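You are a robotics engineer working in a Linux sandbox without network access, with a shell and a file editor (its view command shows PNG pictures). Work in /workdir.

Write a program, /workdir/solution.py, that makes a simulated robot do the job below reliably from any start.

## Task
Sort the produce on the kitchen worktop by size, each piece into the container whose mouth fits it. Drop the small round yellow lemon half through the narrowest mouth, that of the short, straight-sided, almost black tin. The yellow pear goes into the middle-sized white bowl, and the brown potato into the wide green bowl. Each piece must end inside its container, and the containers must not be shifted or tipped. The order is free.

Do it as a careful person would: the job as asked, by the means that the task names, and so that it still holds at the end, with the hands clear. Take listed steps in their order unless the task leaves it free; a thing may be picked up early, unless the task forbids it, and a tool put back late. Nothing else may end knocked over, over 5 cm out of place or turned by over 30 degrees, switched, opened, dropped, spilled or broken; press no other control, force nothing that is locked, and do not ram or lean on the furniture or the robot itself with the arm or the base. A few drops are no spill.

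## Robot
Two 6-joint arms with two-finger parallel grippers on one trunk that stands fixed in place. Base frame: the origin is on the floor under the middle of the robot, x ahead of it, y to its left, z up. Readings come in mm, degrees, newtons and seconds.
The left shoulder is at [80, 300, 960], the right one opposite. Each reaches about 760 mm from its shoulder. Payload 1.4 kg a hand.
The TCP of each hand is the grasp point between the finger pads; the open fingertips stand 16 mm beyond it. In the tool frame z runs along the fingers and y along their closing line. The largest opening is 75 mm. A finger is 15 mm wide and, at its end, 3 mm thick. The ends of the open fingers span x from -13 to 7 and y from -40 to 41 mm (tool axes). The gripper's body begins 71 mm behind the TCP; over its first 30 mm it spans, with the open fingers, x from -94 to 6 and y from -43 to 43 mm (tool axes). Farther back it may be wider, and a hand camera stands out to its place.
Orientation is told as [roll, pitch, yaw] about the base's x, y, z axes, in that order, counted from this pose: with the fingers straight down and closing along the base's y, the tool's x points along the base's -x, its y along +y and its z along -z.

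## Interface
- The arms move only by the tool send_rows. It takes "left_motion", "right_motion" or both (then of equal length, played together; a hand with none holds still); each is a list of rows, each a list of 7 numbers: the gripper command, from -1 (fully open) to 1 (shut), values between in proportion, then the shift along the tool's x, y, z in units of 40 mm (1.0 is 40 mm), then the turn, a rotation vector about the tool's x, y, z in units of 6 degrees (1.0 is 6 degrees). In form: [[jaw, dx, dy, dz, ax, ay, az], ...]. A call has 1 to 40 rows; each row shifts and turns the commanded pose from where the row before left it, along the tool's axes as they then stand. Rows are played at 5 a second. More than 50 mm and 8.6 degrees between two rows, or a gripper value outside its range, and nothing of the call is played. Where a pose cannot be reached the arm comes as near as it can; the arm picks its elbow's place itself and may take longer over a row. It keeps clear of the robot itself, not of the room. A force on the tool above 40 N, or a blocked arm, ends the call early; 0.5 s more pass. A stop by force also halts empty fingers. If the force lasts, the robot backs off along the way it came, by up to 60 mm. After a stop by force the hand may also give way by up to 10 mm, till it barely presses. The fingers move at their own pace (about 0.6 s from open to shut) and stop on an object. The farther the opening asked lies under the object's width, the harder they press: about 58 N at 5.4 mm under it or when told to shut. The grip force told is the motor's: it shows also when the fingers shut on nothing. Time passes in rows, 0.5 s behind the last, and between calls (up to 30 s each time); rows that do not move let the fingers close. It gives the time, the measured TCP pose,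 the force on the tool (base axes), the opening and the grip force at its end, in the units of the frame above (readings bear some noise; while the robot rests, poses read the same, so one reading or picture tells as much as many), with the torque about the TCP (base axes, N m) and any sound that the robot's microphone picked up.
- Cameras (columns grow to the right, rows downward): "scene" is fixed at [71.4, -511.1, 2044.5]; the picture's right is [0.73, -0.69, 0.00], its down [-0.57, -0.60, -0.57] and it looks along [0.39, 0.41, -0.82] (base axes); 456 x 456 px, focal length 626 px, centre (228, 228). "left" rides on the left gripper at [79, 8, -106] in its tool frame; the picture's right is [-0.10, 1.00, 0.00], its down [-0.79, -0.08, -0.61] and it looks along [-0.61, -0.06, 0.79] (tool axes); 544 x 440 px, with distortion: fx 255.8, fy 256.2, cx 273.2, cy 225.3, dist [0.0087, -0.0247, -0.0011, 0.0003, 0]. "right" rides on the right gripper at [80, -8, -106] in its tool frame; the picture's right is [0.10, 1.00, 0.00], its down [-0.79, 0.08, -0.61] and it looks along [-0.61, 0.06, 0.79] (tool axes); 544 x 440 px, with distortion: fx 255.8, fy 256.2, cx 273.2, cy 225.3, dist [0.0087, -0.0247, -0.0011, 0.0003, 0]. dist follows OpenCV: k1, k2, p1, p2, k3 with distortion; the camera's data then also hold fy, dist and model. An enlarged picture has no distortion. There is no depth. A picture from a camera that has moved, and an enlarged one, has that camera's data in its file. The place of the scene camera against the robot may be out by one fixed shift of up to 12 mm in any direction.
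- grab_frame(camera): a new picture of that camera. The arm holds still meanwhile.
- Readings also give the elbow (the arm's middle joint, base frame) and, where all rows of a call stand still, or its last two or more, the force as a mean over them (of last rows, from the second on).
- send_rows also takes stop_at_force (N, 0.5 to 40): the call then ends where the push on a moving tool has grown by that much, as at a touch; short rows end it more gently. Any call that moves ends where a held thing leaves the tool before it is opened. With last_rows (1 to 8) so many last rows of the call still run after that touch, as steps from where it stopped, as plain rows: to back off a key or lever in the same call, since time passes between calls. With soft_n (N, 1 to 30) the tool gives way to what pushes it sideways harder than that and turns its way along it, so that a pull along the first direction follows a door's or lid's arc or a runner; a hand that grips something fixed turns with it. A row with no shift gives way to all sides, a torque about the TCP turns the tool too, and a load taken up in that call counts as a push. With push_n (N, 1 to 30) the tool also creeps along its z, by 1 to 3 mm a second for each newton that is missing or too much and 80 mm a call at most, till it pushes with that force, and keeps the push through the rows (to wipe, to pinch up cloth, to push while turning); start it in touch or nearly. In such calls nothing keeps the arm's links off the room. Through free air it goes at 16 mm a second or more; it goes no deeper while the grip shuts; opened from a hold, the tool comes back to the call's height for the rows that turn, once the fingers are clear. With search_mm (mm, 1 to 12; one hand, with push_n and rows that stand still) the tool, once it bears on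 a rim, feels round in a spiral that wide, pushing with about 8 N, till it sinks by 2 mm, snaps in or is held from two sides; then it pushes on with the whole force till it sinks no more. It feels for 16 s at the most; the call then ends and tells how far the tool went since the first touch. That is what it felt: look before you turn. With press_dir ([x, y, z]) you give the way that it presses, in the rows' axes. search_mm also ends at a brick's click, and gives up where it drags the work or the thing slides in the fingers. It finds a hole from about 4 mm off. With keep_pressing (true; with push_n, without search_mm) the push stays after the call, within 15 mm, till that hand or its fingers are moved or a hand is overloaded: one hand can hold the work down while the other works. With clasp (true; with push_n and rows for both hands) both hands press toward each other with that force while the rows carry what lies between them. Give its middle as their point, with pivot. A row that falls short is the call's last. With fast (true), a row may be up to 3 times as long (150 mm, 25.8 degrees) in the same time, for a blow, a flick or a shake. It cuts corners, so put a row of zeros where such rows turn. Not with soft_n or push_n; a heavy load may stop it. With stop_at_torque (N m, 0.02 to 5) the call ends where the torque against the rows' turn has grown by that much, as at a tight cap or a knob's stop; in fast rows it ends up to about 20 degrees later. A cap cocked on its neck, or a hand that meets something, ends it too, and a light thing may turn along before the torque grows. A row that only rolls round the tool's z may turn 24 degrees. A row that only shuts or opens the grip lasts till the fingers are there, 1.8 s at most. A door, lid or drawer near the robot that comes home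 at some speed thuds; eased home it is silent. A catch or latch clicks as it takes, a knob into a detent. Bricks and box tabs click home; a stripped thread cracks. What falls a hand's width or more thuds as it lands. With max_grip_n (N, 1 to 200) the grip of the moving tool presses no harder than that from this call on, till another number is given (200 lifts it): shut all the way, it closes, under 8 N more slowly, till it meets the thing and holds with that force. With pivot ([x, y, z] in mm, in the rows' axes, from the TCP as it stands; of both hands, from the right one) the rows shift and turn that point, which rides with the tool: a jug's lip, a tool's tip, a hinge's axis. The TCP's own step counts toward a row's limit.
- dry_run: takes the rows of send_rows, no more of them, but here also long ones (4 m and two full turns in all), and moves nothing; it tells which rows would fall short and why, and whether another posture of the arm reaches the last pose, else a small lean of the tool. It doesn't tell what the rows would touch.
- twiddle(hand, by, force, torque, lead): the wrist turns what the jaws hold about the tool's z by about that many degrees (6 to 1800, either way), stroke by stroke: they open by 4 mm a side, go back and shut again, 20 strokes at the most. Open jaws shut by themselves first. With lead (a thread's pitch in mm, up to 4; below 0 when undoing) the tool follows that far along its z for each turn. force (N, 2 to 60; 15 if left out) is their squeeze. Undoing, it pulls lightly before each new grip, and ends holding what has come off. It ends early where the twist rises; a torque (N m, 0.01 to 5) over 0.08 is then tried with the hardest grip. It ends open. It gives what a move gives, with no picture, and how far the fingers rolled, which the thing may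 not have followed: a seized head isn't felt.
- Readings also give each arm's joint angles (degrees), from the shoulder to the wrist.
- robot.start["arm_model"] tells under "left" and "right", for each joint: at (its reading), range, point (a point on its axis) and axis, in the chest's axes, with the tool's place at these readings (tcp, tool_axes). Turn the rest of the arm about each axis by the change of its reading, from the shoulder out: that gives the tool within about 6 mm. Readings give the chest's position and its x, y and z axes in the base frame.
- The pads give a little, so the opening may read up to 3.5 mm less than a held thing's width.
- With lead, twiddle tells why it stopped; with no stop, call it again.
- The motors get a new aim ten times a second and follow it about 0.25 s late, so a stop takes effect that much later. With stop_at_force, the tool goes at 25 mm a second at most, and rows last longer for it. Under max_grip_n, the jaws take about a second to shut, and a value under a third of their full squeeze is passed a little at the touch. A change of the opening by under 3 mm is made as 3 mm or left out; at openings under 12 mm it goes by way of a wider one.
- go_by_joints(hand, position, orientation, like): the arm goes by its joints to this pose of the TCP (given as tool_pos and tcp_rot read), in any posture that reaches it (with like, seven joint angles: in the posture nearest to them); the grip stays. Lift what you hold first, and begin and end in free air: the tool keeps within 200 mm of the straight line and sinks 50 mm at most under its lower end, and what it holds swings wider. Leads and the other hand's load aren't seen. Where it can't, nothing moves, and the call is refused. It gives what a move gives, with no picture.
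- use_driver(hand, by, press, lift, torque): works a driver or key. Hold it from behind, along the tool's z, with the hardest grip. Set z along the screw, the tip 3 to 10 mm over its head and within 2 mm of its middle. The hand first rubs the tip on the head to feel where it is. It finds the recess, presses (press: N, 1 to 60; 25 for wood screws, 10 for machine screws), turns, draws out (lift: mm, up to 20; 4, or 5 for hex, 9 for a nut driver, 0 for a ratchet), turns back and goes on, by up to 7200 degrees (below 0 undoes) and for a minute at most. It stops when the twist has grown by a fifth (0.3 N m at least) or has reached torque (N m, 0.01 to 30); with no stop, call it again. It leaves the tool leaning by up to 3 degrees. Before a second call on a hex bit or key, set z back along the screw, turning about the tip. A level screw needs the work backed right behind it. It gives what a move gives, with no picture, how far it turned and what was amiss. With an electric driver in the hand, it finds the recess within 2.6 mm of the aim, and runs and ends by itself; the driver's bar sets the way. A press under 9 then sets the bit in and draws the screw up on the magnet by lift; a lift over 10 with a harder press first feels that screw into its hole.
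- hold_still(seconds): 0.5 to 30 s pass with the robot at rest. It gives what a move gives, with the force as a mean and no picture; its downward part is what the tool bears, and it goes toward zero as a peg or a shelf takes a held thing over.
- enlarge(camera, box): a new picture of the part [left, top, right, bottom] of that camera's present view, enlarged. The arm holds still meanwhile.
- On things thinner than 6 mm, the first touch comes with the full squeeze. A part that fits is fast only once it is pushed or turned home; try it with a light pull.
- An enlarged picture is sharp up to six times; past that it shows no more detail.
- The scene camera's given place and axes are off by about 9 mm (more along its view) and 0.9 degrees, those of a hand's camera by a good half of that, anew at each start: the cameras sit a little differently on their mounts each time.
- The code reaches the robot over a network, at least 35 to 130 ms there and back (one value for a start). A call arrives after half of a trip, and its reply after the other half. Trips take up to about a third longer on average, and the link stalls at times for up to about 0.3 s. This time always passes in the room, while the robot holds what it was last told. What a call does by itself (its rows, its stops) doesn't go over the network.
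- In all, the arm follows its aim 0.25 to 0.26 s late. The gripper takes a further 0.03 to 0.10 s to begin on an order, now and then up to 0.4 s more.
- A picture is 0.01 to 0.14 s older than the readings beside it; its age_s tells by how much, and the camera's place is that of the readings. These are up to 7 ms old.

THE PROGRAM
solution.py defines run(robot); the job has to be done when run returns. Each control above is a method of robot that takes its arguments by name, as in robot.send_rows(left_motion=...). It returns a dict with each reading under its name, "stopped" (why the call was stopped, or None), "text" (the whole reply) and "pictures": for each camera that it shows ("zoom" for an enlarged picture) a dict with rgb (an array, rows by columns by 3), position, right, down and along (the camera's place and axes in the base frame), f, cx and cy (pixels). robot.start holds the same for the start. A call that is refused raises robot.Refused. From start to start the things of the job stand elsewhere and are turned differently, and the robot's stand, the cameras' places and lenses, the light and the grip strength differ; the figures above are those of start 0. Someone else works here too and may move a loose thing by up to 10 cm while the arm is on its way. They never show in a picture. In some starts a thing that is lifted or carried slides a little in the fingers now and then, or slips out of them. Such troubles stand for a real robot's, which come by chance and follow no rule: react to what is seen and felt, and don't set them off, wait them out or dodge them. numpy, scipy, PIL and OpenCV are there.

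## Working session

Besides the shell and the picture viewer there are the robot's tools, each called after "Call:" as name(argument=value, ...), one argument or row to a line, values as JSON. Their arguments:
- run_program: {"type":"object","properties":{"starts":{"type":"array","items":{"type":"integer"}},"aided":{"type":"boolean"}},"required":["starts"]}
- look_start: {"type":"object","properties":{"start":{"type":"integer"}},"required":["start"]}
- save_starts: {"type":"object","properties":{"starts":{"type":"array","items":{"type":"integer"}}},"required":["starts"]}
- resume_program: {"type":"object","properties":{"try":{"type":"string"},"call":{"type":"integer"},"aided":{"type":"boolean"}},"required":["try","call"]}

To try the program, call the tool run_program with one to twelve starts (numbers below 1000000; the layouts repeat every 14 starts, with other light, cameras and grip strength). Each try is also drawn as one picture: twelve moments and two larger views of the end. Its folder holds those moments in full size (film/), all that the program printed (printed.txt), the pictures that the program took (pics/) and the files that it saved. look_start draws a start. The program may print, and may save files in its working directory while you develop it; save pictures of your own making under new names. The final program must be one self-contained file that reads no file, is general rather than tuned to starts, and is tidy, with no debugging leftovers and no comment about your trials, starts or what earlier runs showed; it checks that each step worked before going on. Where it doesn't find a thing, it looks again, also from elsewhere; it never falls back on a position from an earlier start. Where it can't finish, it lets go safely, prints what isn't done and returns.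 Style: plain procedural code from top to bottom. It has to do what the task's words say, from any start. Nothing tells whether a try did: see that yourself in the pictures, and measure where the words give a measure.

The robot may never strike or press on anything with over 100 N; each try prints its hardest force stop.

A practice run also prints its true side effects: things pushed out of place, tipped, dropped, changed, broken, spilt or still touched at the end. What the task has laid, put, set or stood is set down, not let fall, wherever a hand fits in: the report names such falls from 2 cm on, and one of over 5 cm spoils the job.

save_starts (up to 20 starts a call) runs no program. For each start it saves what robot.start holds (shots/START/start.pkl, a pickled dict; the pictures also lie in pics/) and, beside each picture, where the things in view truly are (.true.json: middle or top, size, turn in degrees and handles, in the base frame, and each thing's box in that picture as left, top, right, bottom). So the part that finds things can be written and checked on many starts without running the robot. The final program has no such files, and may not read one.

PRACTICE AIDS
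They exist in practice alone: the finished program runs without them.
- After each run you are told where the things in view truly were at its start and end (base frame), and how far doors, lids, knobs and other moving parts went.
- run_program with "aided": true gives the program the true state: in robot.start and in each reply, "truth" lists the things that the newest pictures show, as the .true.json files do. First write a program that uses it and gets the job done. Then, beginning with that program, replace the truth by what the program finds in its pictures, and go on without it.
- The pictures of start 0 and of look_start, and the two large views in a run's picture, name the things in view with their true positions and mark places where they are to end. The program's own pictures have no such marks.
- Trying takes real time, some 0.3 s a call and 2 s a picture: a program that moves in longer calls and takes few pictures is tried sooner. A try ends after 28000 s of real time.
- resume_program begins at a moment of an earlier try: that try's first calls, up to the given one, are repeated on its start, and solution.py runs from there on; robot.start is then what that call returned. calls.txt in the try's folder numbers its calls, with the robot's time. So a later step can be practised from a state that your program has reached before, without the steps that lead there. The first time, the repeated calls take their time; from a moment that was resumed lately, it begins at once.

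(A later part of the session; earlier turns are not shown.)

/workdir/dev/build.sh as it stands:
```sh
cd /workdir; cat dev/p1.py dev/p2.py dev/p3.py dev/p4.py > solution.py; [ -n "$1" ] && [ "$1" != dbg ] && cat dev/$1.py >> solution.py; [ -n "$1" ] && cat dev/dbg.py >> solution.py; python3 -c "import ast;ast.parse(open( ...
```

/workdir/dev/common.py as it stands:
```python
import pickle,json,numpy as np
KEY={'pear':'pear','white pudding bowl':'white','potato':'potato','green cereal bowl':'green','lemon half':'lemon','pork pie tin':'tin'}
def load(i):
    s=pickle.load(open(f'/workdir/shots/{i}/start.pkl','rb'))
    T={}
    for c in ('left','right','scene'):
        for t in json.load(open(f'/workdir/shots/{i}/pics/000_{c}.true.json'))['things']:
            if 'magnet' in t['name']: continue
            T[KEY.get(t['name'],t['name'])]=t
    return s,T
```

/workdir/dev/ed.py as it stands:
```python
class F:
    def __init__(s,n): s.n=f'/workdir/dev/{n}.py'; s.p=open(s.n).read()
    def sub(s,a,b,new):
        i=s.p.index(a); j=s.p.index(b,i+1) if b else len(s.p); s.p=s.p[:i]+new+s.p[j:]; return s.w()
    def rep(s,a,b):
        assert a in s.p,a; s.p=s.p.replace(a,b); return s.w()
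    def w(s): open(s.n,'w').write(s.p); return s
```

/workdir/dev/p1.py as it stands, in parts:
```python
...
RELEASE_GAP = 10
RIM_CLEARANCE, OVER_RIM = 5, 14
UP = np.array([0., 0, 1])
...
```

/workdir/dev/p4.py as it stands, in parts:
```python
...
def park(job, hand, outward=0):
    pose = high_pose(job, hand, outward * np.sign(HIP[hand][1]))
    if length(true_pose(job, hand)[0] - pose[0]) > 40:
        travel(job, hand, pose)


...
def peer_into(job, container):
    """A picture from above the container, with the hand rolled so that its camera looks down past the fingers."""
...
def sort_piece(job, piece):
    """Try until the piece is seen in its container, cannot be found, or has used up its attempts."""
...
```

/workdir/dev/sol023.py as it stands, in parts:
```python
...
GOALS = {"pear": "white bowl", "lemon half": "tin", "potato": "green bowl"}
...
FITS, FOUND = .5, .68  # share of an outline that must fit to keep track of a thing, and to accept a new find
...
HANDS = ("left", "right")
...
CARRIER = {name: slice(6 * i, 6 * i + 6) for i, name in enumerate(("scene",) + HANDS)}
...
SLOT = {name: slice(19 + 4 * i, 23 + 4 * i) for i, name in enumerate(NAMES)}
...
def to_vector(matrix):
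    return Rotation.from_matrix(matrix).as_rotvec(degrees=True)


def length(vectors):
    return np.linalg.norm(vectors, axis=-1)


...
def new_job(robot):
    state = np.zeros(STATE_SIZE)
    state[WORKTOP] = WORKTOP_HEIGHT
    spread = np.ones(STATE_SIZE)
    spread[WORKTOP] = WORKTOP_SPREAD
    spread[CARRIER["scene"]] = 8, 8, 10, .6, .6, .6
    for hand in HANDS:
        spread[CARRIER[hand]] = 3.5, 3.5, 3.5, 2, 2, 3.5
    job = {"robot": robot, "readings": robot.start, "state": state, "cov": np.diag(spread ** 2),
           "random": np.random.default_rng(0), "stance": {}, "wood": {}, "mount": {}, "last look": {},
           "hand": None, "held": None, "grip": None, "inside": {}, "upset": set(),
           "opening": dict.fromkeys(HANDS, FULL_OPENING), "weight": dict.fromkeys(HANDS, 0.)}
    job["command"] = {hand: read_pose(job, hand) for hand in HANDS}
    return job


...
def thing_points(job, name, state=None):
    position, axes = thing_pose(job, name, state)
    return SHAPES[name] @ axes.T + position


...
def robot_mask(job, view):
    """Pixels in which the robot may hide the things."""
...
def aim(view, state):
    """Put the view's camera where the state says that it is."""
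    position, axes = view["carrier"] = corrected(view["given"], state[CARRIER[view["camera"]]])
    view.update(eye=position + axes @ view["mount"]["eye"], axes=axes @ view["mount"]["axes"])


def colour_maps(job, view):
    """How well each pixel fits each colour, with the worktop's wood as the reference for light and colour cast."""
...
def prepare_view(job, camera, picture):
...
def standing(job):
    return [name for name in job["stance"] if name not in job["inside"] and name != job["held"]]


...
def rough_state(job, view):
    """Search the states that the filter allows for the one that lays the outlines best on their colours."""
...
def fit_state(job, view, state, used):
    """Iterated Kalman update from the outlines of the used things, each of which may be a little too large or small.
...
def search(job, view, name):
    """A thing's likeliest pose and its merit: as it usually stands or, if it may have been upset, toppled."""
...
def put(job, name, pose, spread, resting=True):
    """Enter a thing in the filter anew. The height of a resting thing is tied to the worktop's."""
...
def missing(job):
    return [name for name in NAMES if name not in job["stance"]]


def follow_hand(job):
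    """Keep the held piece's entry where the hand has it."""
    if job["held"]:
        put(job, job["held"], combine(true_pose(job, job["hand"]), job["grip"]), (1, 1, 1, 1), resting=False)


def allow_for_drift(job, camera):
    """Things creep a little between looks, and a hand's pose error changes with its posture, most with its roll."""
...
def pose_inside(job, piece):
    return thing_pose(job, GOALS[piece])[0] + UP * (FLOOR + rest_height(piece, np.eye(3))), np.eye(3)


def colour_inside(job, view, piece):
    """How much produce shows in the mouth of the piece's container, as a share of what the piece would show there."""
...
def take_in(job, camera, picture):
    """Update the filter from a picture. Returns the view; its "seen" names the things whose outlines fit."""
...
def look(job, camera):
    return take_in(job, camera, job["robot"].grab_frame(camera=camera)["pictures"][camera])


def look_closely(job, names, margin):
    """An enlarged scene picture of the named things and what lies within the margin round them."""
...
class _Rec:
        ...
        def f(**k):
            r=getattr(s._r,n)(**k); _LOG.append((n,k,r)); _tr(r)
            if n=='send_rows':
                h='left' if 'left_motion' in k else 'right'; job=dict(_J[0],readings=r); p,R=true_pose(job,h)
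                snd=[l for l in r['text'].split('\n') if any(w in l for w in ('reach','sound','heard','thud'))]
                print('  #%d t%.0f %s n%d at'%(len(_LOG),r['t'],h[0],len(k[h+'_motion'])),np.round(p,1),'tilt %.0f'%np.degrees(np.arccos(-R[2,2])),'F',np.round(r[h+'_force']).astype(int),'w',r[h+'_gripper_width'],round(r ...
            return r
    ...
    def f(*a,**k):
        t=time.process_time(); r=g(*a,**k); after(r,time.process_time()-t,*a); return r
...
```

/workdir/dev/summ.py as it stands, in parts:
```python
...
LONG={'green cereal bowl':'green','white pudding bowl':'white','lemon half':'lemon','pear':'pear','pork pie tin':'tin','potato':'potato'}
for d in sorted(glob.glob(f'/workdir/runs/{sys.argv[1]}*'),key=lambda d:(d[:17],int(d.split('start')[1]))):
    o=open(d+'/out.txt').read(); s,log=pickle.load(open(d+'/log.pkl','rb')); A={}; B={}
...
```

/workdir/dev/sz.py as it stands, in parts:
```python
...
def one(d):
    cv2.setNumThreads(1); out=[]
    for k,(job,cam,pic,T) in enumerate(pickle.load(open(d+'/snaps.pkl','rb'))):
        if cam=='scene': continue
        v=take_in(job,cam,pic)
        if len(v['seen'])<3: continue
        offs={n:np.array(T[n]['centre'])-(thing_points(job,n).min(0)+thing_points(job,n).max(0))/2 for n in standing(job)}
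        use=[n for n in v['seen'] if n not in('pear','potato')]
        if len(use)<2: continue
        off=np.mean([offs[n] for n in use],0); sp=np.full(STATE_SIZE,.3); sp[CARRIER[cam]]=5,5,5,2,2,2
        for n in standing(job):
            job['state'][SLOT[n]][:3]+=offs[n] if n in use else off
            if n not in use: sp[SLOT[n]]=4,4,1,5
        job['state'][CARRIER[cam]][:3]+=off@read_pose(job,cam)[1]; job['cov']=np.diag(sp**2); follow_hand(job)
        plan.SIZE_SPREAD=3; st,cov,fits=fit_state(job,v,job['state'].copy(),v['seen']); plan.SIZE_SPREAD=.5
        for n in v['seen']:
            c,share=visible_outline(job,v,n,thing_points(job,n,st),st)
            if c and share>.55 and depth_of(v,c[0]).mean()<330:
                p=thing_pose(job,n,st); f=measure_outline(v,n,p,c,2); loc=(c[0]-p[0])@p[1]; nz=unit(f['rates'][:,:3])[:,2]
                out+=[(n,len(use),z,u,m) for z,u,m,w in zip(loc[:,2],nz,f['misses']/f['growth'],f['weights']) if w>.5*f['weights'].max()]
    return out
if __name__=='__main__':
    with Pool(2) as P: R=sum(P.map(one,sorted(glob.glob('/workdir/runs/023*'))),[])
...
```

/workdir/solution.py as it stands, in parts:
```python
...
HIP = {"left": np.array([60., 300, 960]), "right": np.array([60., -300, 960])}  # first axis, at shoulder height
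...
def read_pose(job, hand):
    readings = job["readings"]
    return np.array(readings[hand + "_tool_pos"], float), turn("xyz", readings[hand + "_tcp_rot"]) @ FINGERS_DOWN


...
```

```bash
cd /workdir && cat > dev/seq.py <<'E'
# open-loop replay of all looks with a changed filter: seq.py RUN "old=>new" ...
import sys,glob,pickle,copy,numpy as np
from multiprocessing import Pool
src=''.join(open(f'/workdir/dev/p{i}.py').read() for i in (1,2,3,4))
for a in sys.argv[2:]:
    o,n=a.split('=>'); assert o in src,o; src=src.replace(o,n)
exec(src); cv2.setNumThreads(1)
def one(d):
    S=pickle.load(open(d+'/snaps.pkl','rb')); job=None; F={}; out=[]
    g=globals(); f0=g.setdefault('_f0',fit_state); p0=g.setdefault('_p0',put); R=[]
    def fs(*a):
        r=f0(*a); F.clear(); F.update(r[2]); return r
    def pt(job,name,*a,**k):
        if name not in GOALS and name in job['stance']: R.append(name[:3]+str(len(out)))
        return p0(job,name,*a,**k)
    g['fit_state']=fs; g['put']=pt
    for j,cam,pic,T in S:
        if job is None: job=j
        else:
            for k in ('readings','mount','hand','held','grip','upset'): job[k]=j[k]
            for n in list(job['stance']):
                if n not in j['stance']: job['stance'].pop(n)
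            for n in j['inside']:
                if n not in job['inside']: p0(job,n,pose_inside(job,n),(1,1,1,1),resting=False); job['inside'][n]=GOALS[n]
        b=job['state'][CARRIER[cam]].copy(); v=take_in(job,cam,pic); E={}
        for n in standing(job):
            P=thing_points(job,n); E[n]=(P.min(0)+P.max(0))/2-T[n]['centre']
        C=[n for n in E if n not in GOALS]; m=np.median([E[n] for n in C],0) if C else 0
        out.append(dict(cam=cam,held=job['held'],F=dict(F),rel={n:length(E[n]-m) for n in C},d=job['state'][CARRIER[cam]]-b,g=m))
    return d[14:],out,R
if __name__=='__main__':
    with Pool(2) as P: A=P.map(one,sorted(glob.glob(f'/workdir/runs/{sys.argv[1]}*')),1)
    M=[]
    for d,out,R in A:
        over=[o for a,o in zip(out,out[1:]) if o['held'] and a['held']]
        print(d,'refinds',R,'maxrel %.1f'%max(max(o['rel'].values()) for o in out[2:]),'gauge',np.round(out[-1]['g']),'over',' '.join('%.2f(%.0f)'%(o['F'].get(GOALS[o['held']],(0,))[0],o['d'][0]) for o in over))
        M+=[f[0] for o in out if o['cam']!='scene' for n,f in o['F'].items() if f[1]>.3 and n not in GOALS]
    M=np.array(M); print('mean',M.mean().round(3),'<.5',(M<.5).sum(),'<.68',(M<.68).sum(),'of',len(M))
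E
time python3 dev/seq.py 023; python3 dev/seq.py 023 'np.repeat([1.5, .5], 3)=>np.repeat([2.5, .5], 3)'; python3 dev/seq.py 023 'np.repeat([1.5, .5], 3)=>np.repeat([3, .8], 3)'
```

```text
023_start23 refinds [] maxrel 2.8 gauge [ 0. -2. -5.] over 0.78(-1) 0.97(0) 0.98(1)
023_start28 refinds [] maxrel 4.3 gauge [-3. -0.  3.] over 0.88(4) 0.98(1) 0.76(1)
023_start30 refinds [] maxrel 1.6 gauge [ 1.  2. -4.] over 0.86(1) 0.96(4) 0.83(-0)
023_start31 refinds [] maxrel 2.5 gauge [-5. -4.  8.] over 0.83(3) 0.98(2) 0.29(3)
023_start32 refinds [] maxrel 2.5 gauge [-0.  1.  1.] over 0.76(3) 0.97(-1) 0.94(1)
023_start33 refinds [] maxrel 2.4 gauge [-0. -1.  2.] over 0.75(2) 0.97(0) 0.72(4)
023_start34 refinds [] maxrel 1.7 gauge [ 3.  0. -5.] over 0.98(-1) 0.92(-3) 0.94(-3)
023_start35 refinds [] maxrel 2.4 gauge [ 6.  3. -4.] over 0.98(-0) 0.90(-1) 0.83(1)
023_start36 refinds ['whi17', 'whi21'] maxrel 2.8 gauge [-3. -2. -2.] over 0.78(-0) 0.94(-2) 0.80(6)
023_start37 refinds [] maxrel 2.9 gauge [-1. -1. -3.] over 0.99(-0) 0.96(-2) 0.89(2)
023_start38 refinds [] maxrel 3.6 gauge [ 1. -1.  3.] over 1.00(2) 0.98(0) 0.78(8)
023_start40 refinds ['tin18'] maxrel 2.9 gauge [-0. -4. -3.] over 0.76(2) 0.97(1) 0.88(0)
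mean 0.866 <.5 3 <.68 19 of 577
023_start23 refinds [] maxrel 2.2 gauge [ 1. -1. -5.] over 0.76(-1) 0.97(1) 1.00(1)
023_start28 refinds [] maxrel 3.8 gauge [-2.  0.  2.] over 0.86(4) 0.96(2) 0.77(2)
023_start30 refinds [] maxrel 1.3 gauge [ 2.  2. -5.] over 0.87(2) 0.99(4) 0.83(-0)
023_start31 refinds [] maxrel 2.4 gauge [-3. -3.  8.] over 0.82(3) 0.98(3) 0.28(4)
023_start32 refinds [] maxrel 2.3 gauge [ 1.  1. -1.] over 0.89(4) 0.97(-0) 0.95(2)
023_start33 refinds [] maxrel 2.6 gauge [-0. -1.  2.] over 0.71(3) 0.96(1) 0.80(5)
023_start34 refinds [] maxrel 1.8 gauge [ 3.  2. -7.] over 0.99(-1) 0.92(-3) 0.94(-4)
023_start35 refinds [] maxrel 2.5 gauge [ 5.  5. -5.] over 0.99(0) 0.93(-2) 0.88(-0)
023_start36 refinds ['whi21'] maxrel 4.9 gauge [-2. -2. -2.] over 0.77(0) 0.93(-1) 0.87(7)
023_start37 refinds [] maxrel 2.4 gauge [-2.  1. -4.] over 0.99(0) 0.96(-2) 0.93(1)
023_start38 refinds [] maxrel 3.8 gauge [ 1. -2.  4.] over 1.00(3) 0.98(-0) 0.75(10)
023_start40 refinds ['tin18'] maxrel 2.7 gauge [ 0. -4. -4.] over 0.77(3) 0.97(1) 0.89(1)
mean 0.871 <.5 4 <.68 16 of 576
023_start23 refinds [] maxrel 1.8 gauge [ 1. -0. -6.] over 0.77(-0) 0.97(1) 1.00(1)
023_start28 refinds [] maxrel 3.5 gauge [-2.  0.  2.] over 0.87(4) 0.99(2) 0.88(2)
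023_start30 refinds [] maxrel 1.2 gauge [ 2.  2. -5.] over 0.90(3) 0.99(5) 0.92(-1)
023_start31 refinds [] maxrel 2.0 gauge [-3. -3.  9.] over 0.83(3) 0.98(3) 0.92(13)
023_start32 refinds [] maxrel 2.2 gauge [ 1.  1. -1.] over 0.91(4) 0.97(0) 0.95(2)
023_start33 refinds [] maxrel 2.2 gauge [ 0. -1.  2.] over 0.75(2) 0.95(2) 0.86(6)
023_start34 refinds [] maxrel 1.8 gauge [ 3.  2. -8.] over 0.99(-1) 0.92(-3) 0.95(-4)
023_start35 refinds [] maxrel 2.5 gauge [ 6.  6. -5.] over 1.00(1) 0.90(-2) 0.89(-0)
023_start36 refinds [] maxrel 2.5 gauge [-2. -2. -2.] over 0.75(1) 0.94(-1) 0.83(8)
023_start37 refinds [] maxrel 2.2 gauge [-2.  2. -4.] over 0.99(0) 0.96(-2) 0.95(1)
023_start38 refinds [] maxrel 3.7 gauge [ 1. -2.  4.] over 1.00(4) 0.98(-0) 0.85(9)
023_start40 refinds [] maxrel 3.9 gauge [ 0. -5. -4.] over 0.76(3) 0.97(1) 0.89(2)
mean 0.875 <.5 2 <.68 16 of 577
real	0m39.844s
user	1m14.573s
sys	0m0.409s
```

```bash
cd /workdir && cat > dev/sag.py <<'E'
import sys,glob,pickle,numpy as np
exec(open('/workdir/solution.py').read())
for d in sorted(glob.glob(f'/workdir/runs/{sys.argv[1]}*')):
    S=pickle.load(open(d+'/snaps.pkl','rb')); o=''
    for a,b in zip(S,S[1:]):
        if a[0]['held'] and b[0]['held']:
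            p=a[0]['held']; h=a[1]
            r=[read_pose(s[0],h) for s in (a,b)]
            l=[q[1].T@(np.array(s[3][p]['centre'])-q[0]) for q,s in zip(r,(a,b))]
            o+='  %s %s reach %d->%d'%(p[:3],np.round(l[1]-l[0]).astype(int),*[length((q[0]-HIP[h])[:2]) for q in r])
    print(d[14:],o)
E
python3 dev/sag.py 023
```

```text
023_start23   pea [-2  1 -3] reach 646->726  lem [ 0  3 -1] reach 584->682  pot [-1 -3  0] reach 530->694
023_start28   pea [1 1 0] reach 612->711  lem [1 1 0] reach 566->667  pot [ 1 -1 -1] reach 495->661
023_start30   pea [ 0  0 -1] reach 602->705  lem [1 1 1] reach 580->678  pot [-1 -3  1] reach 481->651
023_start31   pea [ 2  2 -1] reach 600->699  lem [2 1 1] reach 550->652  pot [13 -6 -6] reach 552->708
023_start32   pea [ 3 -3  0] reach 623->717  lem [ 0 -2  0] reach 595->700  pot [ 1 -3 -1] reach 520->654
023_start33   pea [ 0 -1 -1] reach 617->711  lem [ 0  0 -1] reach 559->658  pot [ 5 -6 -3] reach 551->687
023_start34   pea [ 0 -2  5] reach 406->505  lem [-1  1  2] reach 404->488  pot [-2  2  1] reach 433->572
023_start35   pea [ 3 -1  4] reach 396->496  lem [-1  2  3] reach 362->478  pot [1 2 0] reach 438->562
023_start36   pea [-1  0  0] reach 620->703  lem [-1  0 -2] reach 562->662  pot [ 7 -3 -3] reach 581->708
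023_start37   pea [-1  2  2] reach 415->513  lem [-1  1  2] reach 375->487  pot [0 3 2] reach 460->580
023_start38   pea [3 0 0] reach 434->539  lem [-5  1 -2] reach 383->495  pot [ 5  4 -1] reach 485->593
023_start40   pea [1 1 1] reach 583->690  lem [0 3 0] reach 605->669  pot [-1 -2 -3] reach 575->702
```

```bash
cd /workdir/dev && PYTHONPATH=. python3 - <<'E'
from ed import F
F('p2').rep("""        change = min(2, .03 + length(shift) / 250 + length(to_vector(twist)) / 40) + (roll / 18) ** 2
        drift[CARRIER[camera]] = np.repeat([1.5, .5], 3) * change ** .5
""","""        change = .13 + min(1.5, length(shift) / 250 + length(to_vector(twist)) / 40) + abs(roll) / 60
        drift[CARRIER[camera]] = np.repeat([2.7, .75], 3) * change
""")
E
cd /workdir; python3 dev/seq.py 023; python3 dev/seq.py 023 '[2.7, .75]=>[3.5, .75]'
```

```text
023_start23 refinds [] maxrel 1.9 gauge [ 1. -1. -6.] over 0.76(-0) 0.96(1) 0.97(1)
023_start28 refinds [] maxrel 3.9 gauge [-1.  0.  2.] over 0.87(4) 0.98(2) 0.83(2)
023_start30 refinds [] maxrel 1.3 gauge [ 2.  2. -5.] over 0.90(3) 0.97(4) 0.87(-1)
023_start31 refinds [] maxrel 2.3 gauge [-3. -3.  9.] over 0.82(3) 0.97(3) 0.92(13)
023_start32 refinds [] maxrel 2.2 gauge [ 1.  1. -1.] over 0.90(4) 0.97(0) 0.95(2)
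023_start33 refinds ['gre21'] maxrel 5.3 gauge [ 0. -0.  2.] over 0.76(1) 0.95(1) 0.81(4)
023_start34 refinds [] maxrel 1.8 gauge [ 2.  2. -7.] over 0.99(-1) 0.92(-3) 0.93(-4)
023_start35 refinds [] maxrel 2.4 gauge [ 5.  6. -5.] over 0.99(1) 0.91(-2) 0.90(-1)
023_start36 refinds [] maxrel 2.5 gauge [-3. -2. -2.] over 0.76(0) 0.93(-1) 0.83(8)
023_start37 refinds [] maxrel 2.2 gauge [-2.  1. -4.] over 0.99(0) 0.96(-2) 0.89(1)
023_start38 refinds [] maxrel 3.6 gauge [ 1. -2.  4.] over 1.00(3) 0.97(-0) 0.77(10)
023_start40 refinds ['tin18'] maxrel 2.7 gauge [ 1. -3. -4.] over 0.76(3) 0.97(1) 0.85(2)
mean 0.871 <.5 3 <.68 18 of 576
023_start23 refinds [] maxrel 1.7 gauge [ 2. -0. -6.] over 0.76(-0) 0.97(2) 1.00(1)
023_start28 refinds [] maxrel 3.7 gauge [-1.  1.  1.] over 0.86(4) 0.99(2) 0.85(3)
023_start30 refinds [] maxrel 1.3 gauge [ 2.  2. -5.] over 0.89(3) 0.99(5) 0.77(-0)
023_start31 refinds [] maxrel 1.9 gauge [-2. -3.  9.] over 0.83(3) 0.98(3) 0.94(13)
023_start32 refinds [] maxrel 2.1 gauge [ 2.  1. -1.] over 0.91(4) 0.96(0) 0.95(2)
023_start33 refinds [] maxrel 2.7 gauge [ 0. -1.  1.] over 0.76(2) 0.96(2) 0.87(6)
023_start34 refinds [] maxrel 1.8 gauge [ 2.  3. -8.] over 0.99(-1) 0.92(-3) 0.94(-4)
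023_start35 refinds [] maxrel 2.4 gauge [ 5.  7. -5.] over 1.00(1) 0.90(-2) 0.90(-1)
023_start36 refinds [] maxrel 2.5 gauge [-2. -2. -2.] over 0.75(1) 0.93(-1) 0.84(8)
023_start37 refinds [] maxrel 2.1 gauge [-2.  2. -4.] over 0.99(0) 0.96(-2) 0.93(1)
023_start38 refinds [] maxrel 3.8 gauge [ 1. -2.  4.] over 1.00(4) 0.98(-0) 0.84(10)
023_start40 refinds [] maxrel 3.8 gauge [ 1. -4. -4.] over 0.76(3) 0.95(1) 0.87(2)
mean 0.873 <.5 3 <.68 17 of 577
```

```bash
cd /workdir/dev && PYTHONPATH=. python3 - <<'E'
from ed import F
f=F('p2').rep("[2.7, .75]","[3.3, .75]")
f.sub("def take_in(","def look(",'''def enter_find(job, view, name, pose):
    """Enter a find in the filter. A known container moves there only if it still fits with its foot on the worktop."""
    trial = dict(job, state=job["state"].copy(), cov=job["cov"].copy(), stance=dict(job["stance"]))
    put(trial, name, pose, (25, 25, .7, 20))
    view["colours"] = colour_maps(trial, view)
    start = trial["state"].copy()
    start[SLOT[name]][:3] = pose[0]
    trial["state"], trial["cov"], fits = fit_state(trial, view, start, [name])
    if name in GOALS or name in missing(job) or (name in fits and fits[name][0] > FOUND):
        job.update(trial)
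        view["seen"].append(name)
    aim(view, job["state"])


def take_in(job, camera, picture):
    """Update the filter from a picture. Returns the view; its "seen" names the things whose outlines fit."""
    allow_for_drift(job, camera)
    follow_hand(job)
    view = prepare_view(job, camera, picture)
    start = rough_state(job, view)
    state, cov, fits = fit_state(job, view, start, standing(job))
    view["seen"] = [name for name, (match, _) in fits.items() if match > FITS]
    if len(view["seen"]) < len(fits):
        state, cov, fits = fit_state(job, view, start, view["seen"])
    job.update(state=state, cov=cov)
    view["mask"] = robot_mask(job, view)
    follow_hand(job)
    doubtful = [name for name, (match, share) in fits.items()
                if share > .3 and match < (FOUND if name in GOALS or camera == "scene" else FITS)]
    for name in doubtful + missing(job):
        pose, merit = search(job, view, name)
        if merit > FOUND and (name not in view["seen"] or merit > fits[name][0] + .15):
            enter_find(job, view, name, pose)
    return view


''')
F('p4').sub("def confirm_inside(","def sort_piece(",'''def note_if_inside(job, view, piece):
    if colour_inside(job, view, piece) > .3:
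        put(job, piece, pose_inside(job, piece), (1, 1, 1, 1), resting=False)
        job["inside"][piece] = GOALS[piece]


def confirm_inside(job, piece, expected):
    """Look for a piece that has left the hand in its container, which it may have nudged.

    Unless it is expected there, the looking ends as soon as it shows on the worktop.
    """
    container = GOALS[piece]
    job["cov"][SLOT[container], SLOT[container]] += np.diag(np.square([3, 3, 0, 0]))
    for outward in (0, 55):
        for hand in HANDS:
            park(job, hand, outward)
        note_if_inside(job, look_closely(job, [container], 110 if expected else 180), piece)
        if piece in (job["inside"] if expected else job["stance"]):
            return
    note_if_inside(job, peer_into(job, container), piece)


''')
E
cd /workdir; sh dev/build.sh dbg; python3 dev/seq.py 023
```

```text
1392 solution.py
023_start23 refinds [] maxrel 1.8 gauge [ 2. -0. -6.] over 0.76(-0) 0.97(2) 1.00(1)
023_start28 refinds [] maxrel 3.7 gauge [-1.  1.  2.] over 0.87(4) 1.00(2) 0.82(2)
023_start30 refinds [] maxrel 1.3 gauge [ 2.  2. -5.] over 0.90(3) 0.98(5) 0.87(-1)
023_start31 refinds [] maxrel 1.9 gauge [-2. -3.  9.] over 0.83(3) 0.98(3) 0.93(13)
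023_start32 refinds [] maxrel 2.2 gauge [ 2.  1. -1.] over 0.91(4) 0.97(0) 0.95(2)
023_start33 refinds [] maxrel 2.6 gauge [-0. -1.  2.] over 0.76(2) 0.97(1) 0.61(6)
023_start34 refinds [] maxrel 1.8 gauge [ 2.  2. -8.] over 0.99(-1) 0.93(-3) 0.94(-4)
023_start35 refinds [] maxrel 2.4 gauge [ 5.  6. -5.] over 1.00(1) 0.93(-2) 0.90(-1)
023_start36 refinds [] maxrel 2.5 gauge [-2. -2. -2.] over 0.76(1) 0.93(-1) 0.85(8)
023_start37 refinds [] maxrel 2.0 gauge [-2.  2. -4.] over 0.99(0) 0.96(-2) 0.92(1)
023_start38 refinds [] maxrel 3.8 gauge [ 1. -2.  4.] over 1.00(4) 0.98(-0) 0.74(9)
023_start40 refinds ['tin18'] maxrel 2.7 gauge [ 1. -3. -4.] over 0.76(3) 0.95(1) 0.85(2)
mean 0.872 <.5 2 <.68 17 of 576
```

```bash
cd /workdir && cat dev/plan.py; (time python3 dev/plan.py) > /tmp/plan14.txt 2>&1; tail -20 /tmp/plan14.txt | cut -c1-220
```

```text
import sys,types,time
sys.path.insert(0,'/workdir/dev')
from common import load
for n in ('p1','p2','p3','p4'): exec(open(f'/workdir/dev/{n}.py').read())
SH={'green bowl':'green','white bowl':'white','lemon half':'lemon','pear':'pear','tin':'tin','potato':'potato'}
def truth_job(i):
    s,T=load(i); job=new_job(types.SimpleNamespace(start=s))
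    z=job['state'][WORKTOP]=T['tin']['foot_top_z'][0]
    for n in NAMES:
        t=T[SH[n]]; put(job,n,(np.array(t['centre']),turn('z',t['yaw']) if n=='potato' else np.eye(3)),(1,1,1,1))
    return job,T
def try_piece(job,piece):
    g=plan_grasp(job,piece)
    if not g: return None,None
    pose=grasp_pose(job,piece,g['axes']); h=g['hand']
    job.update(hand=h,held=piece,grip=relative(pose,thing_pose(job,piece)),taken=pose)
    job['readings']=dict(job['readings']); job['readings'][h+'_gripper_width']={'pear':62,'potato':65,'lemon half':58}[piece]
    r=plan_release(job)
    if r: r['fall']=placed(load_points(job),r['down'])[:,2].min()-thing_pose(job,GOALS[piece])[0][2]-FLOOR
    job['held']=None
    return g,r
tilt=lambda R:int(round(np.degrees(np.arccos(-R[2,2]))))
if __name__=='__main__':
    seen=set()
    for i in range(60):
        job,T=truth_job(i); key=tuple(T['tin']['centre'][:2])
        if key in seen: continue
        seen.add(key); o=''
        for p in GOALS:
            g,r=try_piece(job,p)
            rr=min(length((thing_pose(job,GOALS[p])[0]-HIP[h])[:2]) for h in HANDS)
            o+=' | %s r%d %s %s'%(p[:3],rr,g and g['hand'][0]+str(tilt(g['axes'])),r and 't%d f%d s%d'%(tilt(r['down'][1]),r['fall'],length((combine(r['down'],job['grip'])[0]-thing_pose(job,GOALS[p])[0])[:2])))
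        print(i,'z%d'%job['state'][WORKTOP],o)
4 z914  | pea r732 l56 t72 f35 s9 | lem r716 r48 t72 f45 s1 | pot r659 l52 t57 f22 s0
5 z912  | pea r720 r56 t72 f32 s0 | lem r678 r48 t72 f45 s1 | pot r698 l52 t66 f25 s0
6 z910  | pea r742 r56 t75 f39 s9 | lem r704 r48 t72 f45 s1 | pot r694 l52 t63 f25 s0
7 z915  | pea r506 r40 t27 f9 s0 | lem r485 r40 t72 f42 s1 | pot r565 r40 t36 f7 s0
8 z914  | pea r723 r56 t72 f32 s0 | lem r679 r48 t72 f45 s1 | pot r729 l52 t72 f34 s8
9 z914  | pea r522 r40 t30 f11 s0 | lem r494 r40 t72 f42 s1 | pot r586 r44 t42 f12 s0
10 z922  | pea r548 r40 t36 f15 s0 | lem r505 r40 t72 f42 s1 | pot r609 r48 t48 f16 s0
11 z919  | pea r548 r40 t36 f15 s0 | lem r518 r40 t72 f42 s1 | pot r613 r48 t48 f16 s0
12 z915  | pea r731 r56 t72 f35 s8 | lem r696 r48 t72 f45 s1 | pot r675 l52 t60 f24 s0
13 z920  | pea r529 r40 t33 f12 s0 | lem r505 r40 t72 f42 s1 | pot r589 r44 t42 f12 s0
19 z916  | pea r524 l40 t30 f11 s0 | lem r583 l44 t60 f50 s0 | pot r483 l40 t33 f4 s0
23 z925  | pea r749 r56 t81 f53 s9 | lem r706 r48 t72 f45 s1 | pot r705 l52 t69 f28 s0
24 z908  | pea r713 l56 t69 f32 s0 | lem r728 r48 t72 f45 s1 | pot r659 l52 t57 f22 s0
34 z918  | pea r515 r40 t30 f11 s0 | lem r493 r40 t72 f42 s1 | pot r573 r40 t39 f10 s0
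39 z907  | pea r718 l56 t72 f32 s0 | lem r742 r48 t75 f47 s1 | pot r657 l52 t54 f21 s0
40 z924  | pea r702 r56 t69 f32 s0 | lem r685 r48 t72 f45 s1 | pot r708 l52 t69 f28 s0

real	0m38.699s
user	0m38.690s
sys	0m0.079s
```

```bash
cd /workdir && sed -i 's/^RIM_CLEARANCE, OVER_RIM = 5, 14/RIM_CLEARANCE, OVER_RIM = 5, 17/' dev/p1.py && python3 dev/plan.py > /tmp/plan17.txt; diff /tmp/plan14.txt /tmp/plan17.txt | cut -c1-200; sh dev/build.sh dbg
```

```text
8,9c8,9
< 7 z915  | pea r506 r40 t27 f9 s0 | lem r485 r40 t72 f42 s1 | pot r565 r40 t36 f7 s0
< 8 z914  | pea r723 r56 t72 f32 s0 | lem r679 r48 t72 f45 s1 | pot r729 l52 t72 f34 s8
---
> 7 z915  | pea r506 r40 t27 f9 s0 | lem r485 r40 t72 f42 s1 | pot r565 r40 t39 f10 s0
> 8 z914  | pea r723 r56 t72 f35 s8 | lem r679 r48 t72 f45 s1 | pot r729 l52 t72 f34 s8
15c15
< 19 z916  | pea r524 l40 t30 f11 s0 | lem r583 l44 t60 f50 s0 | pot r483 l40 t33 f4 s0
---
> 19 z916  | pea r524 l40 t33 f14 s0 | lem r583 l44 t60 f50 s0 | pot r483 l40 t33 f4 s0
21,24d20
< 
< real	0m38.699s
< user	0m38.690s
< sys	0m0.079s
1392 solution.py
```

Call:
run_program(
  starts=[17,31,41,42,43,44,45,46,47,48],
  aided=true,
)

```text
start 17: the program ran to its end; ended at 100 s after 64 calls; force stops 0; side effects: none; picture: runs/024_start17/film.png
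truly, at the start (base frame, mm): pear middle [622.0, -85.0, 972.0], turned -5.0 degrees; white pudding bowl middle [741.0, -105.0, 956.0], turned -5.0 degrees; potato middle [633.0, 54.0, 949.0], turned -5.0 degrees; green cereal bowl middle [744.0, 55.0, 953.0], turned -5.0 degrees; lemon half middle [611.0, -225.0, 939.0], turned -5.0 degrees; pork pie tin middle [730.0, -235.0, 953.0], turned -5.0 degrees; harbour magnet middle [452.0, -393.0, 708.0], turned -95.0 degrees; desert magnet middle [497.0, 163.0, 718.0], turned -95.0 degrees; forest magnet middle [458.0, -314.0, 654.0], turned -95.0 degrees; vineyard magnet middle [508.0, 293.0, 645.0], turned -95.0 degrees; zoo magnet middle [452.0, -393.0, 632.0], turned -95.0 degrees; castle magnet middle [444.0, -481.0, 664.0], turned -95.0 degrees; highlands magnet middle [438.0, -559.0, 717.0], turned -95.0 degrees; fjord magnet middle [458.0, -314.0, 578.0], turned -95.0 degrees; glacier magnet middle [482.0, -22.0, 748.0], turned -95.0 degrees; small glass board middle [703.0, 410.0, 920.0], turned -5.0 degrees
truly, at the end (base frame, mm): pear middle [744.0, -102.0, 978.0], turned -17.0 degrees; white pudding bowl middle [741.0, -105.0, 956.0], turned -5.0 degrees; potato middle [746.0, 51.0, 955.0], turned -14.0 degrees; green cereal bowl middle [744.0, 54.0, 953.0], turned -4.0 degrees; pork pie tin middle [730.0, -235.0, 953.0], turned -5.0 degrees; harbour magnet middle [452.0, -393.0, 708.0], turned -95.0 degrees; small glass board middle [703.0, 410.0, 920.0], turned -5.0 degrees; desert magnet middle [497.0, 163.0, 718.0], turned -95.0 degrees; large glass board middle [663.0, -79.0, 920.0], turned -5.0 degrees
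in 3

start 31: the program ran to its end; ended at 94 s after 63 calls; force stops 0; side effects: none; picture: runs/024_start31/film.png
truly, at the start (base frame, mm): pear middle [622.0, -85.0, 962.0], turned -5.0 degrees; white pudding bowl middle [741.0, -105.0, 946.0], turned -5.0 degrees; potato middle [633.0, 54.0, 939.0], turned -5.0 degrees; green cereal bowl middle [744.0, 55.0, 943.0], turned -5.0 degrees; lemon half middle [611.0, -225.0, 929.0], turned -5.0 degrees; pork pie tin middle [730.0, -235.0, 943.0], turned -5.0 degrees; harbour magnet middle [452.0, -393.0, 697.0], turned -95.0 degrees; desert magnet middle [497.0, 163.0, 707.0], turned -95.0 degrees; forest magnet middle [458.0, -314.0, 643.0], turned -95.0 degrees; vineyard magnet middle [508.0, 293.0, 634.0], turned -95.0 degrees; zoo magnet middle [452.0, -393.0, 621.0], turned -95.0 degrees; castle magnet middle [444.0, -481.0, 653.0], turned -95.0 degrees; highlands magnet middle [438.0, -559.0, 706.0], turned -95.0 degrees; small glass board middle [703.0, 410.0, 910.0], turned -5.0 degrees; glacier magnet middle [482.0, -22.0, 737.0], turned -95.0 degrees; fjord magnet middle [458.0, -314.0, 567.0], turned -95.0 degrees
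truly, at the end (base frame, mm): pear middle [739.0, -101.0, 969.0], turned -9.0 degrees; white pudding bowl middle [741.0, -105.0, 946.0], turned -5.0 degrees; potato middle [748.0, 51.0, 945.0], turned -12.0 degrees; green cereal bowl middle [746.0, 54.0, 943.0], turned -5.0 degrees; lemon half middle [728.0, -235.0, 933.0], turned -7.0 degrees; pork pie tin middle [730.0, -235.0, 943.0], turned -5.0 degrees; harbour magnet middle [452.0, -393.0, 697.0], turned -95.0 degrees; small glass board middle [703.0, 410.0, 910.0], turned -5.0 degrees; desert magnet middle [497.0, 163.0, 707.0], turned -95.0 degrees; large glass board middle [663.0, -79.0, 910.0], turned -5.0 degrees
in 3

start 41: the program ran to its end; ended at 102 s after 63 calls; force stops 0; side effects: none; picture: runs/024_start41/film.png
truly, at the start (base frame, mm): pear middle [457.0, -441.0, 961.0], turned -44.0 degrees; white pudding bowl middle [537.0, -531.0, 944.0], turned -44.0 degrees; potato middle [553.0, -340.0, 938.0], turned -44.0 degrees; green cereal bowl middle [640.0, -408.0, 942.0], turned -44.0 degrees; lemon half middle [360.0, -542.0, 927.0], turned -44.0 degrees; pork pie tin middle [447.0, -625.0, 941.0], turned -44.0 degrees; harbour magnet middle [131.0, -573.0, 696.0], turned -134.0 degrees; forest magnet middle [186.0, -516.0, 642.0], turned -134.0 degrees; highlands magnet middle [17.0, -694.0, 705.0], turned -134.0 degrees; castle magnet middle [70.0, -637.0, 652.0], turned -134.0 degrees; large glass board middle [493.0, -461.0, 909.0], turned -44.0 degrees; zoo magnet middle [131.0, -573.0, 620.0], turned -134.0 degrees; islands magnet middle [14.0, -696.0, 630.0], turned -134.0 degrees; glacier magnet middle [388.0, -304.0, 736.0], turned -134.0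 degrees; fjord magnet middle [186.0, -516.0, 566.0], turned -134.0 degrees; moors magnet middle [72.0, -636.0, 576.0], turned -134.0 degrees
truly, at the end (base frame, mm): pear middle [530.0, -526.0, 967.0], turned -50.0 degrees; white pudding bowl middle [537.0, -531.0, 944.0], turned -44.0 degrees; potato middle [638.0, -409.0, 944.0], turned -12.0 degrees; green cereal bowl middle [640.0, -408.0, 942.0], turned -44.0 degrees; lemon half middle [447.0, -626.0, 931.0], turned -45.0 degrees; pork pie tin middle [447.0, -625.0, 941.0], turned -43.0 degrees; large glass board middle [493.0, -461.0, 909.0], turned -44.0 degrees; glacier magnet middle [388.0, -304.0, 736.0], turned -134.0 degrees; desert magnet middle [516.0, -169.0, 706.0], turned -134.0 degrees; reef magnet middle [394.0, -297.0, 641.0], turned -134.0 degrees
in 3

start 42: the program ran to its end; ended at 120 s after 81 calls; force stops 0; side effects: none; picture: runs/024_start42/film.png
truly, at the start (base frame, mm): pear middle [604.0, -17.0, 963.0], turned 3.0 degrees; white pudding bowl middle [725.0, -21.0, 947.0], turned 3.0 degrees; potato middle [597.0, 123.0, 940.0], turned 3.0 degrees; green cereal bowl middle [706.0, 138.0, 945.0], turned 3.0 degrees; lemon half middle [612.0, -157.0, 930.0], turned 3.0 degrees; pork pie tin middle [731.0, -151.0, 944.0], turned 3.0 degrees; desert magnet middle [447.0, 213.0, 709.0], turned -87.0 degrees; harbour magnet middle [476.0, -345.0, 699.0], turned -87.0 degrees; forest magnet middle [472.0, -266.0, 645.0], turned -87.0 degrees; vineyard magnet middle [440.0, 342.0, 636.0], turned -87.0 degrees; zoo magnet middle [476.0, -344.0, 623.0], turned -87.0 degrees; castle magnet middle [481.0, -433.0, 655.0], turned -87.0 degrees; highlands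 magnet middle [485.0, -511.0, 708.0], turned -87.0 degrees; small glass board middle [618.0, 484.0, 911.0], turned 3.0 degrees; safari magnet middle [450.0, 151.0, 614.0], turned -87.0 degrees; glacier magnet middle [457.0, 27.0, 739.0], turned -87.0 degrees
truly, at the end (base frame, mm): pear middle [723.0, -17.0, 971.0], turned -2.0 degrees; white pudding bowl middle [725.0, -21.0, 947.0], turned 3.0 degrees; potato middle [710.0, 141.0, 946.0], turned -13.0 degrees; green cereal bowl middle [708.0, 138.0, 945.0], turned 3.0 degrees; lemon half middle [730.0, -153.0, 934.0], turned -3.0 degrees; pork pie tin middle [731.0, -151.0, 944.0], turned 3.0 degrees; small glass board middle [618.0, 484.0, 911.0], turned 3.0 degrees; desert magnet middle [447.0, 213.0, 709.0], turned -87.0 degrees; harbour magnet middle [476.0, -345.0, 699.0], turned -87.0 degrees
in 3

start 43: the program ran to its end; ended at 100 s after 62 calls; force stops 0; side effects: none; picture: runs/024_start43/film.png
truly, at the start (base frame, mm): pear middle [454.0, -446.0, 957.0], turned -43.0 degrees; white pudding bowl middle [535.0, -535.0, 940.0], turned -43.0 degrees; potato middle [550.0, -344.0, 934.0], turned -43.0 degrees; green cereal bowl middle [637.0, -412.0, 938.0], turned -43.0 degrees; lemon half middle [358.0, -548.0, 923.0], turned -43.0 degrees; pork pie tin middle [446.0, -630.0, 937.0], turned -43.0 degrees; harbour magnet middle [129.0, -581.0, 692.0], turned -133.0 degrees; forest magnet middle [183.0, -523.0, 638.0], turned -133.0 degrees; large glass board middle [490.0, -466.0, 905.0], turned -43.0 degrees; castle magnet middle [69.0, -645.0, 648.0], turned -133.0 degrees; zoo magnet middle [129.0, -581.0, 616.0], turned -133.0 degrees; glacier magnet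 middle [384.0, -309.0, 732.0], turned -133.0 degrees; islands magnet middle [13.0, -704.0, 626.0], turned -133.0 degrees; fjord magnet middle [183.0, -523.0, 562.0], turned -133.0 degrees; moors magnet middle [70.0, -644.0, 572.0], turned -133.0 degrees; dunes magnet middle [128.0, -582.0, 539.0], turned -133.0 degrees
truly, at the end (base frame, mm): pear middle [528.0, -532.0, 963.0], turned -49.0 degrees; white pudding bowl middle [534.0, -535.0, 940.0], turned -43.0 degrees; potato middle [641.0, -413.0, 940.0], turned -11.0 degrees; green cereal bowl middle [637.0, -412.0, 938.0], turned -43.0 degrees; lemon half middle [445.0, -630.0, 927.0], turned -43.0 degrees; pork pie tin middle [445.0, -630.0, 937.0], turned -43.0 degrees; large glass board middle [490.0, -466.0, 905.0], turned -43.0 degrees; glacier magnet middle [384.0, -309.0, 732.0], turned -133.0 degrees; desert magnet middle [511.0, -174.0, 702.0], turned -133.0 degrees
in 3

start 44: the program ran to its end; ended at 98 s after 61 calls; force stops 0; side effects: none; picture: runs/024_start44/film.png
truly, at the start (base frame, mm): pear middle [604.0, 36.0, 955.0], turned 3.0 degrees; white pudding bowl middle [724.0, 31.0, 938.0], turned 3.0 degrees; potato middle [597.0, 175.0, 932.0], turned 3.0 degrees; green cereal bowl middle [706.0, 191.0, 936.0], turned 3.0 degrees; lemon half middle [611.0, -104.0, 921.0], turned 3.0 degrees; pork pie tin middle [730.0, -98.0, 935.0], turned 3.0 degrees; desert magnet middle [448.0, 266.0, 700.0], turned -87.0 degrees; harbour magnet middle [475.0, -291.0, 690.0], turned -87.0 degrees; highlands magnet middle [483.0, -458.0, 699.0], turned -87.0 degrees; castle magnet middle [479.0, -380.0, 646.0], turned -87.0 degrees; forest magnet middle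 [471.0, -213.0, 636.0], turned -87.0 degrees; glacier magnet middle [457.0, 81.0, 730.0], turned -87.0 degrees; zoo magnet middle [475.0, -291.0, 614.0], turned -87.0 degrees; vineyard magnet middle [441.0, 395.0, 627.0], turned -87.0 degrees; lakes magnet middle [487.0, -539.0, 730.0], turned -87.0 degrees; safari magnet middle [451.0, 204.0, 605.0], turned -87.0 degrees
truly, at the end (base frame, mm): pear middle [725.0, 28.0, 961.0], turned 5.0 degrees; white pudding bowl middle [724.0, 31.0, 938.0], turned 3.0 degrees; potato middle [714.0, 192.0, 940.0], turned -11.0 degrees; green cereal bowl middle [707.0, 190.0, 936.0], turned 3.0 degrees; lemon half middle [730.0, -100.0, 925.0], turned 0.0 degrees; pork pie tin middle [729.0, -99.0, 935.0], turned 3.0 degrees; desert magnet middle [448.0, 266.0, 700.0], turned -87.0 degrees; small glass board middle [619.0, 537.0, 903.0], turned 3.0 degrees; harbour magnet middle [475.0, -291.0, 690.0], turned -87.0 degrees; glacier magnet middle [457.0, 81.0, 730.0], turned -87.0 degrees; highlands magnet middle [483.0, -458.0, 699.0], turned -87.0 degrees; large glass board middle [643.0, 47.0, 903.0], turned 3.0 degrees
in 3

start 45: the program ran to its end; ended at 100 s after 64 calls; force stops 0; side effects: none; picture: runs/024_start45/film.png
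truly, at the start (base frame, mm): pear middle [622.0, -85.0, 957.0], turned -5.0 degrees; white pudding bowl middle [741.0, -105.0, 940.0], turned -5.0 degrees; potato middle [633.0, 54.0, 933.0], turned -5.0 degrees; green cereal bowl middle [744.0, 55.0, 938.0], turned -5.0 degrees; lemon half middle [611.0, -225.0, 923.0], turned -5.0 degrees; pork pie tin middle [730.0, -235.0, 937.0], turned -5.0 degrees; harbour magnet middle [452.0, -393.0, 692.0], turned -95.0 degrees; desert magnet middle [497.0, 163.0, 702.0], turned -95.0 degrees; forest magnet middle [458.0, -314.0, 638.0], turned -95.0 degrees; vineyard magnet middle [508.0, 293.0, 629.0], turned -95.0 degrees; zoo magnet middle [452.0, -393.0, 616.0], turned -95.0 degrees; castle magnet middle [444.0, -481.0, 648.0], turned -95.0 degrees; highlands magnet middle [438.0, -559.0, 701.0], turned -95.0 degrees; small glass board middle [703.0, 410.0, 905.0], turned -5.0 degrees; glacier magnet middle [482.0, -22.0, 732.0], turned -95.0 degrees; fjord magnet middle [458.0, -314.0, 562.0], turned -95.0 degrees
truly, at the end (base frame, mm): pear middle [741.0, -103.0, 964.0], turned -12.0 degrees; white pudding bowl middle [741.0, -105.0, 940.0], turned -5.0 degrees; potato middle [739.0, 54.0, 941.0], turned -21.0 degrees; green cereal bowl middle [744.0, 55.0, 938.0], turned -4.0 degrees; pork pie tin middle [730.0, -235.0, 937.0], turned -5.0 degrees; harbour magnet middle [452.0, -393.0, 692.0], turned -95.0 degrees; small glass board middle [703.0, 410.0, 905.0], turned -5.0 degrees; desert magnet middle [497.0, 163.0, 702.0], turned -95.0 degrees; large glass board middle [663.0, -79.0, 905.0], turned -5.0 degrees
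in 3

start 46: the program ran to its end; ended at 103 s after 72 calls; force stops 0; side effects: none; picture: runs/024_start46/film.png
truly, at the start (base frame, mm): pear middle [615.0, 15.0, 971.0], turned 6.0 degrees; white pudding bowl middle [736.0, 19.0, 955.0], turned 6.0 degrees; potato middle [600.0, 154.0, 948.0], turned 6.0 degrees; green cereal bowl middle [708.0, 177.0, 953.0], turned 6.0 degrees; lemon half middle [631.0, -124.0, 938.0], turned 6.0 degrees; pork pie tin middle [751.0, -110.0, 952.0], turned 6.0 degrees; harbour magnet middle [508.0, -319.0, 707.0], turned -84.0 degrees; desert magnet middle [445.0, 235.0, 717.0], turned -84.0 degrees; forest magnet middle [499.0, -241.0, 653.0], turned -84.0 degrees; castle magnet middle [518.0, -407.0, 663.0], turned -84.0 degrees; zoo magnet middle [508.0, -319.0, 631.0], turned -84.0 degrees; highlands magnet middle [527.0, -485.0, 716.0], turned -84.0 degrees; vineyard magnet middle [430.0, 364.0, 644.0], turned -84.0 degrees; safari magnet middle [452.0, 174.0, 622.0], turned -84.0 degrees; glacier magnet middle [466.0, 51.0, 747.0], turned -84.0 degrees; lakes magnet middle [536.0, -566.0, 747.0], turned -84.0 degrees
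truly, at the end (base frame, mm): pear middle [722.0, 35.0, 976.0], turned 19.0 degrees; white pudding bowl middle [735.0, 19.0, 955.0], turned 7.0 degrees; potato middle [711.0, 177.0, 954.0], turned -4.0 degrees; green cereal bowl middle [709.0, 177.0, 953.0], turned 7.0 degrees; lemon half middle [750.0, -111.0, 942.0], turned 2.0 degrees; pork pie tin middle [750.0, -110.0, 952.0], turned 6.0 degrees; small glass board middle [599.0, 517.0, 919.0], turned 6.0 degrees; desert magnet middle [445.0, 235.0, 717.0], turned -84.0 degrees; harbour magnet middle [508.0, -319.0, 707.0], turned -84.0 degrees
in 3

start 47: the program ran to its end; ended at 158 s after 102 calls; force stops 0; side effects: none; picture: runs/024_start47/film.png
truly, at the start (base frame, mm): pear middle [615.0, -26.0, 960.0], turned -4.0 degrees; white pudding bowl middle [734.0, -44.0, 943.0], turned -4.0 degrees; potato middle [624.0, 114.0, 936.0], turned -4.0 degrees; green cereal bowl middle [734.0, 117.0, 941.0], turned -4.0 degrees; lemon half middle [606.0, -166.0, 926.0], turned -4.0 degrees; pork pie tin middle [726.0, -173.0, 940.0], turned -4.0 degrees; harbour magnet middle [450.0, -336.0, 695.0], turned -94.0 degrees; desert magnet middle [486.0, 221.0, 705.0], turned -94.0 degrees; forest magnet middle [455.0, -257.0, 641.0], turned -94.0 degrees; castle magnet middle [444.0, -424.0, 651.0], turned -94.0 degrees; zoo magnet middle [450.0, -336.0, 619.0], turned -94.0 degrees; highlands magnet middle [439.0, -502.0, 704.0], turned -94.0 degrees; vineyard magnet middle [494.0, 350.0, 632.0], turned -94.0 degrees; glacier magnet middle [474.0, 36.0, 735.0], turned -94.0 degrees; safari magnet middle [482.0, 159.0, 610.0], turned -94.0 degrees; lakes magnet middle [434.0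, -583.0, 735.0], turned -94.0 degrees
truly, at the end (base frame, mm): pear middle [734.0, -39.0, 966.0], turned -12.0 degrees; white pudding bowl middle [734.0, -44.0, 943.0], turned -4.0 degrees; potato middle [739.0, 114.0, 942.0], turned -12.0 degrees; green cereal bowl middle [736.0, 116.0, 941.0], turned -4.0 degrees; lemon half middle [726.0, -171.0, 930.0], turned -5.0 degrees; pork pie tin middle [725.0, -174.0, 940.0], turned -3.0 degrees; harbour magnet middle [450.0, -336.0, 695.0], turned -94.0 degrees; desert magnet middle [486.0, 221.0, 705.0], turned -94.0 degrees; small glass board middle [687.0, 471.0, 908.0], turned -4.0 degrees; highlands magnet middle [439.0, -502.0, 704.0], turned -94.0 degrees
in 3

start 48: the program ran to its end; ended at 111 s after 69 calls; force stops 0; side effects: none; picture: runs/024_start48/film.png
truly, at the start (base frame, mm): pear middle [437.0, -450.0, 966.0], turned -45.0 degrees; white pudding bowl middle [515.0, -542.0, 949.0], turned -45.0 degrees; potato middle [535.0, -351.0, 942.0], turned -45.0 degrees; green cereal bowl middle [621.0, -421.0, 947.0], turned -45.0 degrees; lemon half middle [338.0, -549.0, 932.0], turned -45.0 degrees; pork pie tin middle [423.0, -634.0, 946.0], turned -45.0 degrees; harbour magnet middle [109.0, -576.0, 701.0], turned -135.0 degrees; large glass board middle [472.0, -471.0, 914.0], turned -45.0 degrees; forest magnet middle [164.0, -520.0, 647.0], turned -135.0 degrees; castle magnet middle [46.0, -638.0, 657.0], turned -135.0 degrees; zoo magnet middle [109.0, -576.0, 625.0], turned -135.0 degrees; fjord magnet middle [164.0, -520.0, 571.0], turned -135.0 degrees; moors magnet middle [48.0, -637.0, 581.0], turned -135.0 degrees; dunes magnet middle [107.0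, -577.0, 548.0], turned -135.0 degrees
truly, at the end (base frame, mm): pear middle [507.0, -539.0, 972.0], turned -52.0 degrees; white pudding bowl middle [515.0, -542.0, 949.0], turned -45.0 degrees; potato middle [623.0, -420.0, 948.0], turned -13.0 degrees; green cereal bowl middle [621.0, -421.0, 947.0], turned -45.0 degrees; lemon half middle [424.0, -638.0, 936.0], turned -59.0 degrees; pork pie tin middle [423.0, -634.0, 946.0], turned -45.0 degrees; large glass board middle [472.0, -471.0, 914.0], turned -45.0 degrees; glacier magnet middle [371.0, -311.0, 741.0], turned -135.0 degrees; desert magnet middle [501.0, -179.0, 711.0], turned -135.0 degrees
in 3
```

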